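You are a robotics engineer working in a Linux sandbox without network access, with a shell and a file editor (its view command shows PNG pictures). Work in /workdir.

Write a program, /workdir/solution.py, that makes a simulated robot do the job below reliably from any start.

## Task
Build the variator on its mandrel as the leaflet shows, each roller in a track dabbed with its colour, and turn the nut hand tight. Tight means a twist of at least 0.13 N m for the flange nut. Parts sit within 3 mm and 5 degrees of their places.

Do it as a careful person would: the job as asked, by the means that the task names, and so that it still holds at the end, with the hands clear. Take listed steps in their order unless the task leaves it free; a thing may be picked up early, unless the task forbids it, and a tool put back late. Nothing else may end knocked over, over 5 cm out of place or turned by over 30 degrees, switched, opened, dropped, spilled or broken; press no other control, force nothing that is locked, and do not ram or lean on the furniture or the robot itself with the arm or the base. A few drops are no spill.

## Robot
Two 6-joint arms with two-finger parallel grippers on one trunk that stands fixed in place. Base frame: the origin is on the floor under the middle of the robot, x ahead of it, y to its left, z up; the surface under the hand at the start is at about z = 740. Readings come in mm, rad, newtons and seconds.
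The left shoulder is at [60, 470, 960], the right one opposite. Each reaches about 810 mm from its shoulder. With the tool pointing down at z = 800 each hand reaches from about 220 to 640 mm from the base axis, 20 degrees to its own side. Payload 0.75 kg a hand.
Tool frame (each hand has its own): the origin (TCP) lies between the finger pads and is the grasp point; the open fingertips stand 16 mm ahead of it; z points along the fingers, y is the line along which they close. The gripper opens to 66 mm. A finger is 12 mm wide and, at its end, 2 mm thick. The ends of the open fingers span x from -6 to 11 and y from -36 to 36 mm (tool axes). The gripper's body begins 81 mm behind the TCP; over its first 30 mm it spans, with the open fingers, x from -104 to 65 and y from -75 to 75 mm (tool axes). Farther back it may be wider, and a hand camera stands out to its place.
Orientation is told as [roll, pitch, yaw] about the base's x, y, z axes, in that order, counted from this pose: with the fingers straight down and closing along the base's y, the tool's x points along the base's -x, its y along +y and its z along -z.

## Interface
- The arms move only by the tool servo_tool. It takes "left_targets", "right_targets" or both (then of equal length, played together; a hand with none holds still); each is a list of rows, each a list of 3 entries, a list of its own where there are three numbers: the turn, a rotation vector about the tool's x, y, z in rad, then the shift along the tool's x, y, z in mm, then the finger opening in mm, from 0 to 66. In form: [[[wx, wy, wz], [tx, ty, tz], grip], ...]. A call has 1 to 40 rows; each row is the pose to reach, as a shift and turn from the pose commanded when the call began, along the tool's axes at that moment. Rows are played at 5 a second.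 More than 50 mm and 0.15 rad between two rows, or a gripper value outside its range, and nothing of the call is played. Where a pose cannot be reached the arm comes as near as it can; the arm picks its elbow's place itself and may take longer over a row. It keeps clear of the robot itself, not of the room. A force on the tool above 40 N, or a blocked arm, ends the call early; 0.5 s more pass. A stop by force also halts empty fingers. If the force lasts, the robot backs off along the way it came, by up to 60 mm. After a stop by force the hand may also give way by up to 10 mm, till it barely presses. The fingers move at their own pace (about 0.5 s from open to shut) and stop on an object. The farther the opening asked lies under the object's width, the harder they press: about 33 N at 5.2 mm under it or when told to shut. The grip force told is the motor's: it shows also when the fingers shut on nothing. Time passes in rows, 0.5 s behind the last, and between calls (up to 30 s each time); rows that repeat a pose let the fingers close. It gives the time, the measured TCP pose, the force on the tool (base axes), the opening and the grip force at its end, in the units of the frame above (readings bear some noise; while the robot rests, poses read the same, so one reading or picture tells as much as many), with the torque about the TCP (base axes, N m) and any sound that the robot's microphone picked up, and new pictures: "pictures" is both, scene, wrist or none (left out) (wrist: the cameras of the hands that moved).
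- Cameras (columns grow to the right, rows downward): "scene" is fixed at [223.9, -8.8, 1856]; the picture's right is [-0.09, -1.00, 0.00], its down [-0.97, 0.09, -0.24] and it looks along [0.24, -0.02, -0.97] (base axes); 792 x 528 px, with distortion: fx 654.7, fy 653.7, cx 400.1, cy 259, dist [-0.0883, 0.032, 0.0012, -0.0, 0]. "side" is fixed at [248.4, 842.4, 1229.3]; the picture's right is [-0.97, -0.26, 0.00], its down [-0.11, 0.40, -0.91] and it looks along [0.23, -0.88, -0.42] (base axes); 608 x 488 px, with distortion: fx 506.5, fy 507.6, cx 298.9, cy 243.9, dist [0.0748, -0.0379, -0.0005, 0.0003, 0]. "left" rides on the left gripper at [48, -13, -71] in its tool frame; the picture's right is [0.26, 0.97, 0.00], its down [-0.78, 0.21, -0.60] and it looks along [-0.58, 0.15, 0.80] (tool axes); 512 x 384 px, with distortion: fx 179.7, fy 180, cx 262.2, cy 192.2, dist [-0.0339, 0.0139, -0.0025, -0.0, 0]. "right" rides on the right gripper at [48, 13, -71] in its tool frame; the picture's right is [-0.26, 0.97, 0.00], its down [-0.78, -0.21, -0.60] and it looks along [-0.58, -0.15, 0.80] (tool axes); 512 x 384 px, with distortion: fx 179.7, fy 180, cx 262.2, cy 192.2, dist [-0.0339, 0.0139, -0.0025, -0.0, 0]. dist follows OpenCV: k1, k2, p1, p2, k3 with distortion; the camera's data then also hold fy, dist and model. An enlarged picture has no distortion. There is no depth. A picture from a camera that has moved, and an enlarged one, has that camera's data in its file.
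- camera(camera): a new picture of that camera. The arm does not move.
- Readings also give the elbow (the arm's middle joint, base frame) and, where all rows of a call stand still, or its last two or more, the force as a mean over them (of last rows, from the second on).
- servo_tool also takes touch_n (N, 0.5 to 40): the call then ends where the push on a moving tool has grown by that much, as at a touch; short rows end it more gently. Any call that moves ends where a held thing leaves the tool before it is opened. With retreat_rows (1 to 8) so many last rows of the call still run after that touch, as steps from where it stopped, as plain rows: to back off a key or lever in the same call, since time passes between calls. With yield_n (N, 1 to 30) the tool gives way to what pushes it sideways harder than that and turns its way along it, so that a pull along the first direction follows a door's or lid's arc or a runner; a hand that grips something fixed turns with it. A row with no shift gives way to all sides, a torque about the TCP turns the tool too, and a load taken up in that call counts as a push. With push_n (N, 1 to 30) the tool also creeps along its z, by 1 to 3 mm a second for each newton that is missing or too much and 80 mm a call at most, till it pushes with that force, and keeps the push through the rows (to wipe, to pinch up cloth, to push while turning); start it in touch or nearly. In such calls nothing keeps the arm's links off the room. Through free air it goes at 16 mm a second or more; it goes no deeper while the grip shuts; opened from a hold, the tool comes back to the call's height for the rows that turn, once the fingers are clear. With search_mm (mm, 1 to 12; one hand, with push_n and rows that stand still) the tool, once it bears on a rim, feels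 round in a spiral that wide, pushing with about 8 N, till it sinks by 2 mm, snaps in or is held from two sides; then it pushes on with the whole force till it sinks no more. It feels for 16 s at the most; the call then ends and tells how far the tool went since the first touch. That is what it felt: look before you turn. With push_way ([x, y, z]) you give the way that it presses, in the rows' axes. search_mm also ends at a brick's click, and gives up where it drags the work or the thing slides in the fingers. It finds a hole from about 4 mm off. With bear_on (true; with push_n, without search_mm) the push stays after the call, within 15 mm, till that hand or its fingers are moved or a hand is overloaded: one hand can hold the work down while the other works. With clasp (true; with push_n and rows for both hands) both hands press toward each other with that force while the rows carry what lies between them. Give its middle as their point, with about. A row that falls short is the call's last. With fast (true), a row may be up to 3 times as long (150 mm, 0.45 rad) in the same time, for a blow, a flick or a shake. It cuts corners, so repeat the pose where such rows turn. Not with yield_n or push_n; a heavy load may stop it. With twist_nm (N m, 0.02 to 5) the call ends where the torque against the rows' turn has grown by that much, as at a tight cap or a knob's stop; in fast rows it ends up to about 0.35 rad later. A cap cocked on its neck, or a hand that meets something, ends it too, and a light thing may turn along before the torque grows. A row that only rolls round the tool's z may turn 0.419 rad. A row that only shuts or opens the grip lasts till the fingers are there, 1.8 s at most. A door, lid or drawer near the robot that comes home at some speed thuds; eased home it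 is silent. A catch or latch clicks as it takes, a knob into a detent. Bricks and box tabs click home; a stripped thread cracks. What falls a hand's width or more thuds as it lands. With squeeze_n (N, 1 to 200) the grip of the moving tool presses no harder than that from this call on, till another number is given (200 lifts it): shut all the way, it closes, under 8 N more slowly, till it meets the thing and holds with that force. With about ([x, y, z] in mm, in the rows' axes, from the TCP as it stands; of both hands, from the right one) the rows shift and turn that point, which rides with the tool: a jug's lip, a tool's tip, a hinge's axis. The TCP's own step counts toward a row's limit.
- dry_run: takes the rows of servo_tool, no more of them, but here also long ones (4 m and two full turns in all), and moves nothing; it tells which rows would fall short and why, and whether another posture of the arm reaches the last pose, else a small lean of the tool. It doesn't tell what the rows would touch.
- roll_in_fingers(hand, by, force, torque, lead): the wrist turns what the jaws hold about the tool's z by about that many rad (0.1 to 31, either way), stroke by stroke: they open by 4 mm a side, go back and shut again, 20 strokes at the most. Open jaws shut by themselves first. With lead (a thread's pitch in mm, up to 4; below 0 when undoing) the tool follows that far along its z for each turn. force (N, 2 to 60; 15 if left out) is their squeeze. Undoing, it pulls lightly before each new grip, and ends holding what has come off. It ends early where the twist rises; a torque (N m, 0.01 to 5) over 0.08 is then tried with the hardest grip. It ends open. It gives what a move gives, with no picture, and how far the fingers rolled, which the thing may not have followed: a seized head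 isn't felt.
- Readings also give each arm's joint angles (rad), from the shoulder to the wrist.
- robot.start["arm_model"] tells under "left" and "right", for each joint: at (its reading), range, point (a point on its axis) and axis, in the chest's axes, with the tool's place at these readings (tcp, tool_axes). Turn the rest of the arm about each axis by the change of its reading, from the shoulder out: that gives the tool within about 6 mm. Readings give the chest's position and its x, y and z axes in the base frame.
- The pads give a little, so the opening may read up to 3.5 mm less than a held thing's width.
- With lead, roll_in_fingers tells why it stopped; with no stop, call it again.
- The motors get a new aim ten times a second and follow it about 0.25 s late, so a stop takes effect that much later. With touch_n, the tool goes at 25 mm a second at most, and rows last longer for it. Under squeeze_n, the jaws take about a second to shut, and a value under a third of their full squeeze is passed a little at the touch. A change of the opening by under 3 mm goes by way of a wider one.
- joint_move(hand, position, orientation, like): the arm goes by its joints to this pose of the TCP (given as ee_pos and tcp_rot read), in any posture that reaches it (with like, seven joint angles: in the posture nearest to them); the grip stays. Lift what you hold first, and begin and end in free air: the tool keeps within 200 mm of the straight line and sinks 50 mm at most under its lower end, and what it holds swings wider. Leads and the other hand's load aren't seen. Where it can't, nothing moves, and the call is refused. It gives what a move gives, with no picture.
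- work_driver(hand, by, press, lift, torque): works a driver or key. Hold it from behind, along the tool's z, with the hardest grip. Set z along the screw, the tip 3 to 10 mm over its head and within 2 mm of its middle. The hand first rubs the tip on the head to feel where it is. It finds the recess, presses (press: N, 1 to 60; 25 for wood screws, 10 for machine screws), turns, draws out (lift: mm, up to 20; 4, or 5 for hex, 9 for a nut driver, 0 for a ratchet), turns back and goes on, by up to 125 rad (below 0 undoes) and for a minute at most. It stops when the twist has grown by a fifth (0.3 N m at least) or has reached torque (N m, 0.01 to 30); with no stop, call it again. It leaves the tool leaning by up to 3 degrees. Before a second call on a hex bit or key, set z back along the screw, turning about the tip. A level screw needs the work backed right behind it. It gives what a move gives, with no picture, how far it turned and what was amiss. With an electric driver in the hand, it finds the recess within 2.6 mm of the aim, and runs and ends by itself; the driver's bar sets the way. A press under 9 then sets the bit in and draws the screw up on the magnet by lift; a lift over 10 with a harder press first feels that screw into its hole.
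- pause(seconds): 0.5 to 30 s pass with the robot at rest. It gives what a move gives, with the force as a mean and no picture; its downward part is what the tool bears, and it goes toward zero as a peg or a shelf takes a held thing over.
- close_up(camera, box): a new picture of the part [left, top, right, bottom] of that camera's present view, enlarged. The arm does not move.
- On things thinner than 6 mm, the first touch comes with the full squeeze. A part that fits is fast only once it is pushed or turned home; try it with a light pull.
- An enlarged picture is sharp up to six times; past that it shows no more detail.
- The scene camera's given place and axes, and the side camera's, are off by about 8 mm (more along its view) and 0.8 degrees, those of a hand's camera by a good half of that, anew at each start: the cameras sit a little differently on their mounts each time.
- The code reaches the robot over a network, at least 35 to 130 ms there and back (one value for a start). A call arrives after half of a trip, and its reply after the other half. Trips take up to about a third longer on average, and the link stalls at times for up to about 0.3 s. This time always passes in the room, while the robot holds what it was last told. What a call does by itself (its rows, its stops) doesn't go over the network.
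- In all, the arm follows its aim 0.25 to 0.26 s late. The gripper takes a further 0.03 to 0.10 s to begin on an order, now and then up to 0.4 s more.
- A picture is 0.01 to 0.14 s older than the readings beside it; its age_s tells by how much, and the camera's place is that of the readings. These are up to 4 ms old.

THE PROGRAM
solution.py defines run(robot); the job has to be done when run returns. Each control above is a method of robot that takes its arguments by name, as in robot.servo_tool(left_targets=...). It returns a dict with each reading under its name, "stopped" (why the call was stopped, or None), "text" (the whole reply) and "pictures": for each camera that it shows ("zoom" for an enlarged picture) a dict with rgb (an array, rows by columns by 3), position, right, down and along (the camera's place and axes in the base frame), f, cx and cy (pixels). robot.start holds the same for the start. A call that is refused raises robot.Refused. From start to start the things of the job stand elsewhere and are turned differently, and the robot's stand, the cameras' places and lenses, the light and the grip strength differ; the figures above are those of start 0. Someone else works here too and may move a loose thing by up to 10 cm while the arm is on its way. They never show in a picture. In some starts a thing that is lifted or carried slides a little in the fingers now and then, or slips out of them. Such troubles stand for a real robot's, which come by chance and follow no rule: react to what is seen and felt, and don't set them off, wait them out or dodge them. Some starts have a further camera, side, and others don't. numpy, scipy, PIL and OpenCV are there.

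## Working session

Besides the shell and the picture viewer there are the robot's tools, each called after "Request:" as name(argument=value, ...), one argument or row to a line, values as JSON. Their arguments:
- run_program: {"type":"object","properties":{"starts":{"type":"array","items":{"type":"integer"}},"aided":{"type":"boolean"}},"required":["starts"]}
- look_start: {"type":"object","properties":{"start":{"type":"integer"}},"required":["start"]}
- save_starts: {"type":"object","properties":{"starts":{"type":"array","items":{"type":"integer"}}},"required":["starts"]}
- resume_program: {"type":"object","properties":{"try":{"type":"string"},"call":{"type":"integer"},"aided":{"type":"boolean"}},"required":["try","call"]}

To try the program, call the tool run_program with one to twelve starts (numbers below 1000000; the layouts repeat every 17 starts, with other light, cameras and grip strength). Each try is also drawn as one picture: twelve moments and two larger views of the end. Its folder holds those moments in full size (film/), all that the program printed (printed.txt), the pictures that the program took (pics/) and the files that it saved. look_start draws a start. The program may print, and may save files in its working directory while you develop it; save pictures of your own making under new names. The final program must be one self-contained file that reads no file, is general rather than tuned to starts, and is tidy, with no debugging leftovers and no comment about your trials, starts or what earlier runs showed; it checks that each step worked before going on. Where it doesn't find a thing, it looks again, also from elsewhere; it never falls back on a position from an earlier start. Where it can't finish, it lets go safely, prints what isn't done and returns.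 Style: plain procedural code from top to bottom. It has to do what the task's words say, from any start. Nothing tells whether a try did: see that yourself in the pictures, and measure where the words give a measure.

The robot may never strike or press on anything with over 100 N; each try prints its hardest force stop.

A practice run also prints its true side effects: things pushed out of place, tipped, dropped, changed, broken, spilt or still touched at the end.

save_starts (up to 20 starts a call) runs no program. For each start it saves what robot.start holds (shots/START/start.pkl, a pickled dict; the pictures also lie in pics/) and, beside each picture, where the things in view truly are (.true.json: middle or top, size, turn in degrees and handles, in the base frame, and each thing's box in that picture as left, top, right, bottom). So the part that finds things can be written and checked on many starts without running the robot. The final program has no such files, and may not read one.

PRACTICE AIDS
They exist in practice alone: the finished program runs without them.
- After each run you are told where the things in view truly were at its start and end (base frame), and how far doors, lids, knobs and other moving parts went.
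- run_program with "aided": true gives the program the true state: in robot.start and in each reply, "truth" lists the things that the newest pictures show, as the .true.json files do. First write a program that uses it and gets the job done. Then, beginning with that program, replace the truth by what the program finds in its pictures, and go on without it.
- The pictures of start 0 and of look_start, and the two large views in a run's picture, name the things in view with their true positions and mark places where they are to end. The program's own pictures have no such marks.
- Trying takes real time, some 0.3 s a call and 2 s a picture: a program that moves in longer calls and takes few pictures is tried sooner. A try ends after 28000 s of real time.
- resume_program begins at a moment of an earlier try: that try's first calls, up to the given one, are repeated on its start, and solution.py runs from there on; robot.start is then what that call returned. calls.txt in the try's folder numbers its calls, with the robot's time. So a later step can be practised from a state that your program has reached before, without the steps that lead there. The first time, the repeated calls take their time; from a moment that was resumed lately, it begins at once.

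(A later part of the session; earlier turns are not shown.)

```bash
cd /workdir; cat dev/h_find.py
```

```text
# ---------------------------------------------------------------- finding the parts

def colour_of(v, m, T):
    """The colour of what a view shows within a shape's outline."""
    middle, eye = apply(T, m["middle"]), v["T"][:3, 3]
    grid = np.stack(np.meshgrid(*[np.linspace(-1, 1, 26)] * 2), -1).reshape(-1, 2) * m["radius"]
    across = np.linalg.svd((middle - eye)[None])[2][1:]
    X = middle + grid @ across
    X = X[hidden(m, apply(inv(T), eye + 2 * (X - eye)), apply(inv(T), eye), 0.6)]
    X = X[in_sight(v, X, [])]
    return np.median(sample(v, project(v, X)[0][None])[0], 0) if len(X) else np.zeros(3)


def views_of(views, X, radius, most=2):
    """The views that show the surroundings of a point, the steepest first."""
    ring = X + radius * np.array([(0, 0, 0), (1, 0, 0), (0, 1, 0), (-1, 0, 0), (0, -1, 0)])
    rated = [(in_sight(v, ring, []).mean() * 3 + unit(v["T"][:3, 3] - X)[2], k) for k, v in enumerate(views)]
    return [views[k] for rating, k in sorted(rated, reverse=True)[:most] if rating > 1.8]


def table_mask(chart):
    """Which cells of the map belong to the table top."""
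    mat = (np.linalg.norm(tint(chart["rgb"] / 64) - mat_tint(chart), axis=2) < 0.17) & chart["covered"]
    count, labels, stats, _ = cv2.connectedComponentsWithStats(cv2.morphologyEx(mat.astype(np.uint8), cv2.MORPH_OPEN, np.ones((5, 5))))
    points = [np.argwhere(labels == k)[:, ::-1] for k in range(1, count) if stats[k, 4] > 0.15 * stats[1:, 4].max()]
    points += [project(MAP, apply(b["T"], b["shape"]["hull"]))[0] for b in BOARDS.values()]
    return cv2.fillConvexPoly(np.zeros(mat.shape, np.uint8), cv2.convexHull(np.vstack(points).astype(np.int32)), 1)


def unexplained(chart):
    """How much each cell of the map looks like a small thing that is not known yet."""
    logs = np.log(chart["rgb"].astype(np.float32) / 64 + 25)
    gx, gy = cv2.Sobel(logs, -1, 1, 0), cv2.Sobel(logs, -1, 0, 1)
    free = cv2.erode(table_mask(chart) * chart["covered"], np.ones((7, 7)))
    behind = apply(inv(LEAFLET["T"]), chart["points"])
    free[(behind[..., 0] > 20) & (np.abs(behind[..., 1]) < 209 + 0.7 * behind[..., 0])] = 0
    for m, T in others(*BOARDS.values()):
        X = apply(T, m["hull"])
        hull = cv2.convexHull(project(MAP, X)[0].round().astype(np.int32))
        cv2.polylines(cv2.fillConvexPoly(free, hull, 0), [hull], True, 0, int(3 + 0.12 * min(X[:, 2].max() - TABLE, 70)))
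    for h, board in BOARDS.items():
        for x, y, r, z in PEGS[h] + [(x * side, y, 4, 9) for x in range(116, 141, 6) for side in (-1, 1) for y in (-110, 110)]:
            cv2.circle(free, tuple(project(MAP, apply(board["T"], [x, y, 9]))[0].round().astype(int).tolist()), int(r / 2 + z / 10 + 1), 0, -1)
    xx, yy, xy = (cv2.GaussianBlur((a * b).sum(2) * free, (0, 0), 3.5) for a, b in ((gx, gx), (gy, gy), (gx, gy)))
    return np.sqrt(np.maximum((xx + yy) / 2 - np.hypot((xx - yy) / 2, xy), 0)) * free


def rest_guesses(k, X):
    """The ways in which a kind of part may lie at a spot."""
    stands = [BOARDS[h]["T"] @ home for h in HANDS for kept, home in STANDS[h] if kept is k]
    return ([resting(k["shape"], rz(np.radians(yaw)) @ R, X) for R, yaws in k["rests"] for yaw in yaws]
            + [T @ pose(R=rz(np.radians(yaw))) for T in stands if np.linalg.norm((T[:3, 3] - X)[:2]) < 30 for yaw in k["rests"][0][1][:4]])


def relief(X, radius, top):
    """The heights of the known things round a spot, as met on the way down from a top, on a grid of 2 mm."""
    steps = np.arange(-radius, radius + 2, 2.0)
    tops = np.stack(np.meshgrid(X[0] + steps, X[1] + steps, [top], indexing="ij"), -1).reshape(-1, 3)
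    sinking, solids = np.arange(len(tops)), others()
    while len(sinking):
        room = gaps(tops[sinking], solids)
        sinking = sinking[room > 0.2]
        tops[sinking, 2] -= np.maximum(room[room > 0.2], 0.7)
    return tops[:, 2].reshape(len(steps), -1)


def perch_guesses(k, X, radius):
    """The ways in which a kind of part may lie round a spot if it has fallen on other things or leans on them, and how far apart these are."""
    m, span = k["shape"], radius + k["shape"]["radius"] + 20
    rests = [rz(np.radians(yaw)) @ R for R, yaws in k["rests"] for yaw in (yaws[:1] if k is GEAR else yaws)]
    tips = np.array([LEVEL] + [turn(a * R[0]) for a in np.radians([10, 20, 32, 45]) for R in rz(np.arange(12) * np.pi / 6)])
    spacing = max(7, radius * np.sqrt(len(rests) / 600))
    spots = np.stack(np.meshgrid(*[np.arange(-radius, radius + 1, spacing)] * 2), -1).reshape(-1, 2)
    spots = spots[np.linalg.norm(spots, axis=1) < radius + spacing / 2]
    layers, guesses = np.array([relief(X, span, TABLE + 140), relief(X, span, TABLE + 30)]), []
    for R in rests:
        heights = []
        for tip in tips:
            points = 0.93 * (m["hull"] - m["middle"]) @ (tip @ R).T
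            x, y = np.round((spots[:, None] + points[:, :2] + span) / 2).astype(int).clip(0, layers.shape[1] - 1).T
            heights.append((layers[:, x, y] - points[:, 2:]).max(1))
        for spot, (over, under) in zip(spots, np.transpose(heights, (2, 1, 0))):
            for options in [over] + [under] * int(under.min() < min(over.min() - 3, TABLE + 30)):
                for n in np.argsort(options - 0.5 * tips[:, 2, 2])[:3 if len(rests) < 4 else 1]:
                    guesses.append(pose(np.append(X[:2] + spot, options[n]) - tips[n] @ R @ m["middle"], tips[n] @ R))
    return guesses, spacing


def pixels_per_mm(v, T):
    return v["f"] / np.linalg.norm(v["T"][:3, 3] - T[:3, 3])


def best_fit(views, m, starts, solids, belief, expected=None, share=0.65):
    """Fits a shape from each of the starts; gives the best score and pose. It scores less if not that share of it is in sight."""
    sigmas = np.clip(np.array([1.3, 0.9, 0.55, 0.3, 0.15, 0.15]) * pixels_per_mm(views[0], starts[0]), [3, 2, 1.5, 1.2, 1, 1], 10)
    fits = [fit(views, m, T, belief, solids, sigmas, expected) for T in starts]
    open_view = dict(T=views[0]["T"], f=1, c=9, size=99, fingers=[])
    full = [share * len(seen_edges(open_view, m, f[0])[0]) for f in fits]
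    return max(((score * min(1, count / max(n, 20)), T) for (T, score, count, _), n in zip(fits, full)), key=lambda f: f[0])


def match(views, k, guesses, reach, solids):
    """The best of the guesses about a part, each slid up to reach mm and fitted: (score, pose)."""
    views = [without_edges_of(v, solids) for v in views]
    v, m = views[0], k["shape"]
    shrink = int(np.clip(round(pixels_per_mm(v, guesses[0]) * (1.6 if k["leans"] else 0.6)), 1, 6))
    found = search(v, m, guesses, reach, solids, shrink)
    if k["leans"]:
        tipped = [L for _, T in found[:3] for a in (0.5, 1.1) for L in leaning(T, a * k["leans"], apply(T, m["middle"]), 6)[1:]]
        tipped = [resting(m, L[:3, :3], apply(L, m["middle"])) for L in tipped]
        found = sorted(found + search(v, m, tipped, 12, solids, shrink), key=lambda f: -f[0])
    sides = {}
    for T in [T for _, T in found] or guesses[:1]:
        sides.setdefault(tuple(T[2, :3].round()), []).append(T)
    fits = [(*best_fit(views, m, starts[:n], solids, spread(5, 0.08, 0.1, 15)), starts) for starts, n in zip(sides.values(), (5, 3, 2))]
    # A nut on its head shows only circles, and these also fit one that stands upright.
    *firm, starts = max(fits, key=lambda f: f[0] - 0.15 * (k is NUT and f[1][2, 2] < -0.9))
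    loose = best_fit(views, m, [firm[1]] + starts[:3], solids, spread(5, 4, 8, 15))
    score, T = loose if loose[0] > firm[0] + (0 if k["leans"] else 0.15 if k is ROLLER else 0.07) else firm
    X, middle = apply(T, m["hull"]), apply(T, m["middle"])
    sunk, sight = max(0, (ground(middle[None])[0] - X[:, 2]).max()) * (not k["leans"]), v["T"][:3, 3] - middle
    T = shifted(T, sight * sunk / sight[2])
    return score * (1 - np.mean(gaps(apply(T, m["X"]), solids, floor=False) < -1.5)) ** 2, T


def is_telling(k, v, T):
    """Whether a match counts: the part has to have its colour, and a flat one must not be seen edge on, when it looks like any line."""
    if is_any(k, SHIM, RING, GEAR, WASHER) and abs(T[:3, 2] @ unit(v["T"][:3, 3] - T[:3, 3])) < 0.45:
        return False
    red, blue = tint(colour_of(v, k["shape"], T))
    return abs(red - blue) > 0.33 if k is ROLLER else red > 0.25 if is_any(k, SHIM, RING) else True


def match_perched(views, k, guesses, reach):
    """Like match, for a part that may lie at any slant on other things."""
    m, solids, best, tried = k["shape"], others(), (0.0, guesses[0]), []
    views = [without_edges_of(v, solids) for v in views]
    shrink = int(np.clip(round(pixels_per_mm(views[0], guesses[len(guesses) // 2]) * 0.8), 1, 6))
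    sketch = ring_shape(7.4, 20, 7) if k is GEAR else m
    found = search(views[0], sketch, guesses, reach, solids, shrink, least=0.2 * len(sketch["X"]))
    for T in guesses[:1] + [T for _, T in found[:400]]:
        if len(tried) < 50 and sum(np.linalg.norm(T[:3, 3] - X) < 8 for X in tried) < 8 and is_telling(k, views[0], T):
            tried.append(T[:3, 3])
            starts = [T @ pose(R=rz(np.radians(a))) for a in ((0, 4, 8, 12) if k is GEAR else (0,))]
            score, T = best_fit(views, m, starts, solids, spread(5, 6, 12, 15))
            score *= np.exp(-(max(abs(gaps(apply(T, m["X"]), solids).min()) - 3, 0) / 8) ** 2)
            best = (score, T) if score > best[0] and is_telling(k, views[0], T) else best
    return best


def read_colour(rgb):
    """Blue or yellow."""
    return "blue" if rgb[2] > rgb[0] else "yellow"


def adopt(k, T, v):
    """Takes a fitted pose as that of a missing part of its kind."""
    colour = read_colour(colour_of(v, k["shape"], T)) if k is ROLLER else None
    missing = [p for p in parts_of(k) if p["T"] is None]
    part = next((p for p in missing if p["colour"] == colour), missing[0])
    part.update(T=T, colour=colour)


def missing_kinds():
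    return [k for k in KINDS if any(p["T"] is None for p in parts_of(k))]


def in_view_of_a_hand(X, distance):
    return any(viewpoint(h, X, distance, 830)[1] is not None for h in HANDS)


def examine(X, radius, kinds):
    """Takes a close look at a spot, and notes the missing part that lies there; a doubtful match has to hold from a second side."""
    size, earlier = max(k["shape"]["radius"] for k in kinds), []
    if not in_view_of_a_hand(X, 150 + size):
        return
    v = look(go_to_see(X, 150 + size, earlier), X, radius + size + 5)
    results = [(*match([v], k, rest_guesses(k, X), radius + 0.4 * k["shape"]["radius"], others()), k) for k in kinds]
    score, T, k = max(results, key=lambda r: r[0])
    note("examine " + k["name"], v, [(k["shape"], T)], [r[0] for r in results], X=X, kinds=[k["name"] for k in kinds], radius=radius)  #D
    if 0.5 < score < 0.7:
        X = apply(T, k["shape"]["middle"])
        second, guesses = look(go_to_see(X, 130 + size, earlier), X, k["shape"]["radius"] + 15), [T] + rest_guesses(k, X)
        both, T = match([second, v], k, guesses, 8, others())
        score, G = match([second], k, [T] + guesses[1:], 8, others())
        note("examine2 " + k["name"], second, [(k["shape"], T)], [both, score])  #D
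        score, T = (both, T) if both > 0.55 else (score * (both > 0.35), G)
    if score > 0.52:
        adopt(k, T, v)


def examine_perches(X, radius, k, earlier):
    """Looks round a spot for a part that has fallen on other things or leans on them; a match has to hold from a second side."""
    size = k["shape"]["radius"]
    if not is_any(k, *missing_kinds()) or not in_view_of_a_hand(X, 120 + radius):
        return
    v = look(go_to_see(X, 120 + radius, earlier), X, radius + size + 10)
    guesses, spacing = perch_guesses(k, X, radius)
    score, T = match_perched([v], k, guesses, 0.75 * spacing)
    note("examine perch " + k["name"], v, [(k["shape"], T)], score, X=X, radius=radius)  #D
    if score > 0.35:
        X = apply(T, k["shape"]["middle"])
        second = look(go_to_see(X, 130 + size, earlier[-1:]), X, size + 20)
        score, G = match_perched([second], k, [T] + perch_guesses(k, X, 14)[0], 6)
        both, T = max((match_perched([second, v], k, [start], 3) for start in (G, T)), key=lambda r: r[0])
        note("examine perch2 " + k["name"], second, [(k["shape"], T)], [score, both])  #D
        if both > 0.55 or (score > 0.65 and both > 0.35):
            adopt(k, T if both > 0.55 else G, second)


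def check_stands(views):
    for h in HANDS:
        for k, home in STANDS[h]:
            T = BOARDS[h]["T"] @ home
            if not is_any(k, *missing_kinds()) or any(p["T"] is not None and np.linalg.norm(p["T"][:3, 3] - T[:3, 3]) < 10 for p in PARTS):
                continue
            near = views_of(views, T[:3, 3], 20)
            score, T = best_fit(near, k["shape"], [T @ pose(R=rz(np.radians(a))) for a in k["rests"][0][1][:4]], others(), spread(1.5, 0.08, 0.1, 2))
            note("stand " + k["name"], None, [], score)  #D
            if score > 0.42:
                adopt(k, T, near[0])
            elif is_any(k, *missing_kinds()):
                examine(T[:3, 3], 8, [k])


def find_parts(views, chart, most=20):
    """Looks closely at whatever the map shows that could be a missing part."""
    for k in [k for k in missing_kinds() if k["leans"]]:
        spots, rated = peaks(cv2.GaussianBlur(unexplained(chart), (0, 0), 13), 100, 2), []
        spots += [search(chart, k["shape"], [pose([500, y, TABLE + 5], rz(a)) for a in np.radians(range(0, 120, 15))], 230)[0][1][:3, 3]
                  for y in (380, 100, -180, -400)]
        for X in spots:
            near = views_of(views, X + 20 * UP, 50)
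            if near and all(np.linalg.norm(X - T[:3, 3]) > 8 for _, T in rated):
                rated.append(match(near, k, rest_guesses(k, X), 30, others()))
        rated.sort(key=lambda r: -r[0])
        note("map " + k["name"], None, [], rated[0][0])  #D
        if rated[0][0] > 0.56:
            adopt(k, rated[0][1], views_of(views, rated[0][1][:3, 3], 50)[0])
        for X in [rated[0][1][:3, 3]] + spots:
            if is_any(k, *missing_kinds()):
                examine(X, 30, [k])
    unseen = np.ones(chart["covered"].shape, np.uint8)
    note("map", chart, [], 0)  #D
    while most > 0 and any(not k["leans"] for k in missing_kinds()):
        spots = peaks(unexplained(chart) * unseen, 30, min(most, sum(p["T"] is None for p in PARTS)))
        most -= max(len(spots), 1)
        for X in sorted(spots, key=lambda X: X[1] * (1 if is_parked("left") else -1)):
            cv2.circle(unseen, tuple(project(MAP, X)[0].round().astype(int).tolist()), 10, 0, -1)
            kinds = [k for k in missing_kinds() if not k["leans"]]
            if kinds and gaps(X[None], [(p["shape"], p["T"]) for p in PARTS if p["T"] is not None])[0] > 2:
                examine(X, 20, kinds)


def survey():
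    views = overview()
    learn_arms(map_of(views))
    chart = find_boards(views)
    W["table"] = cv2.distanceTransform(table_mask(chart), cv2.DIST_L2, 3) * 2
    check_stands(views)
    find_parts(views, chart)
```

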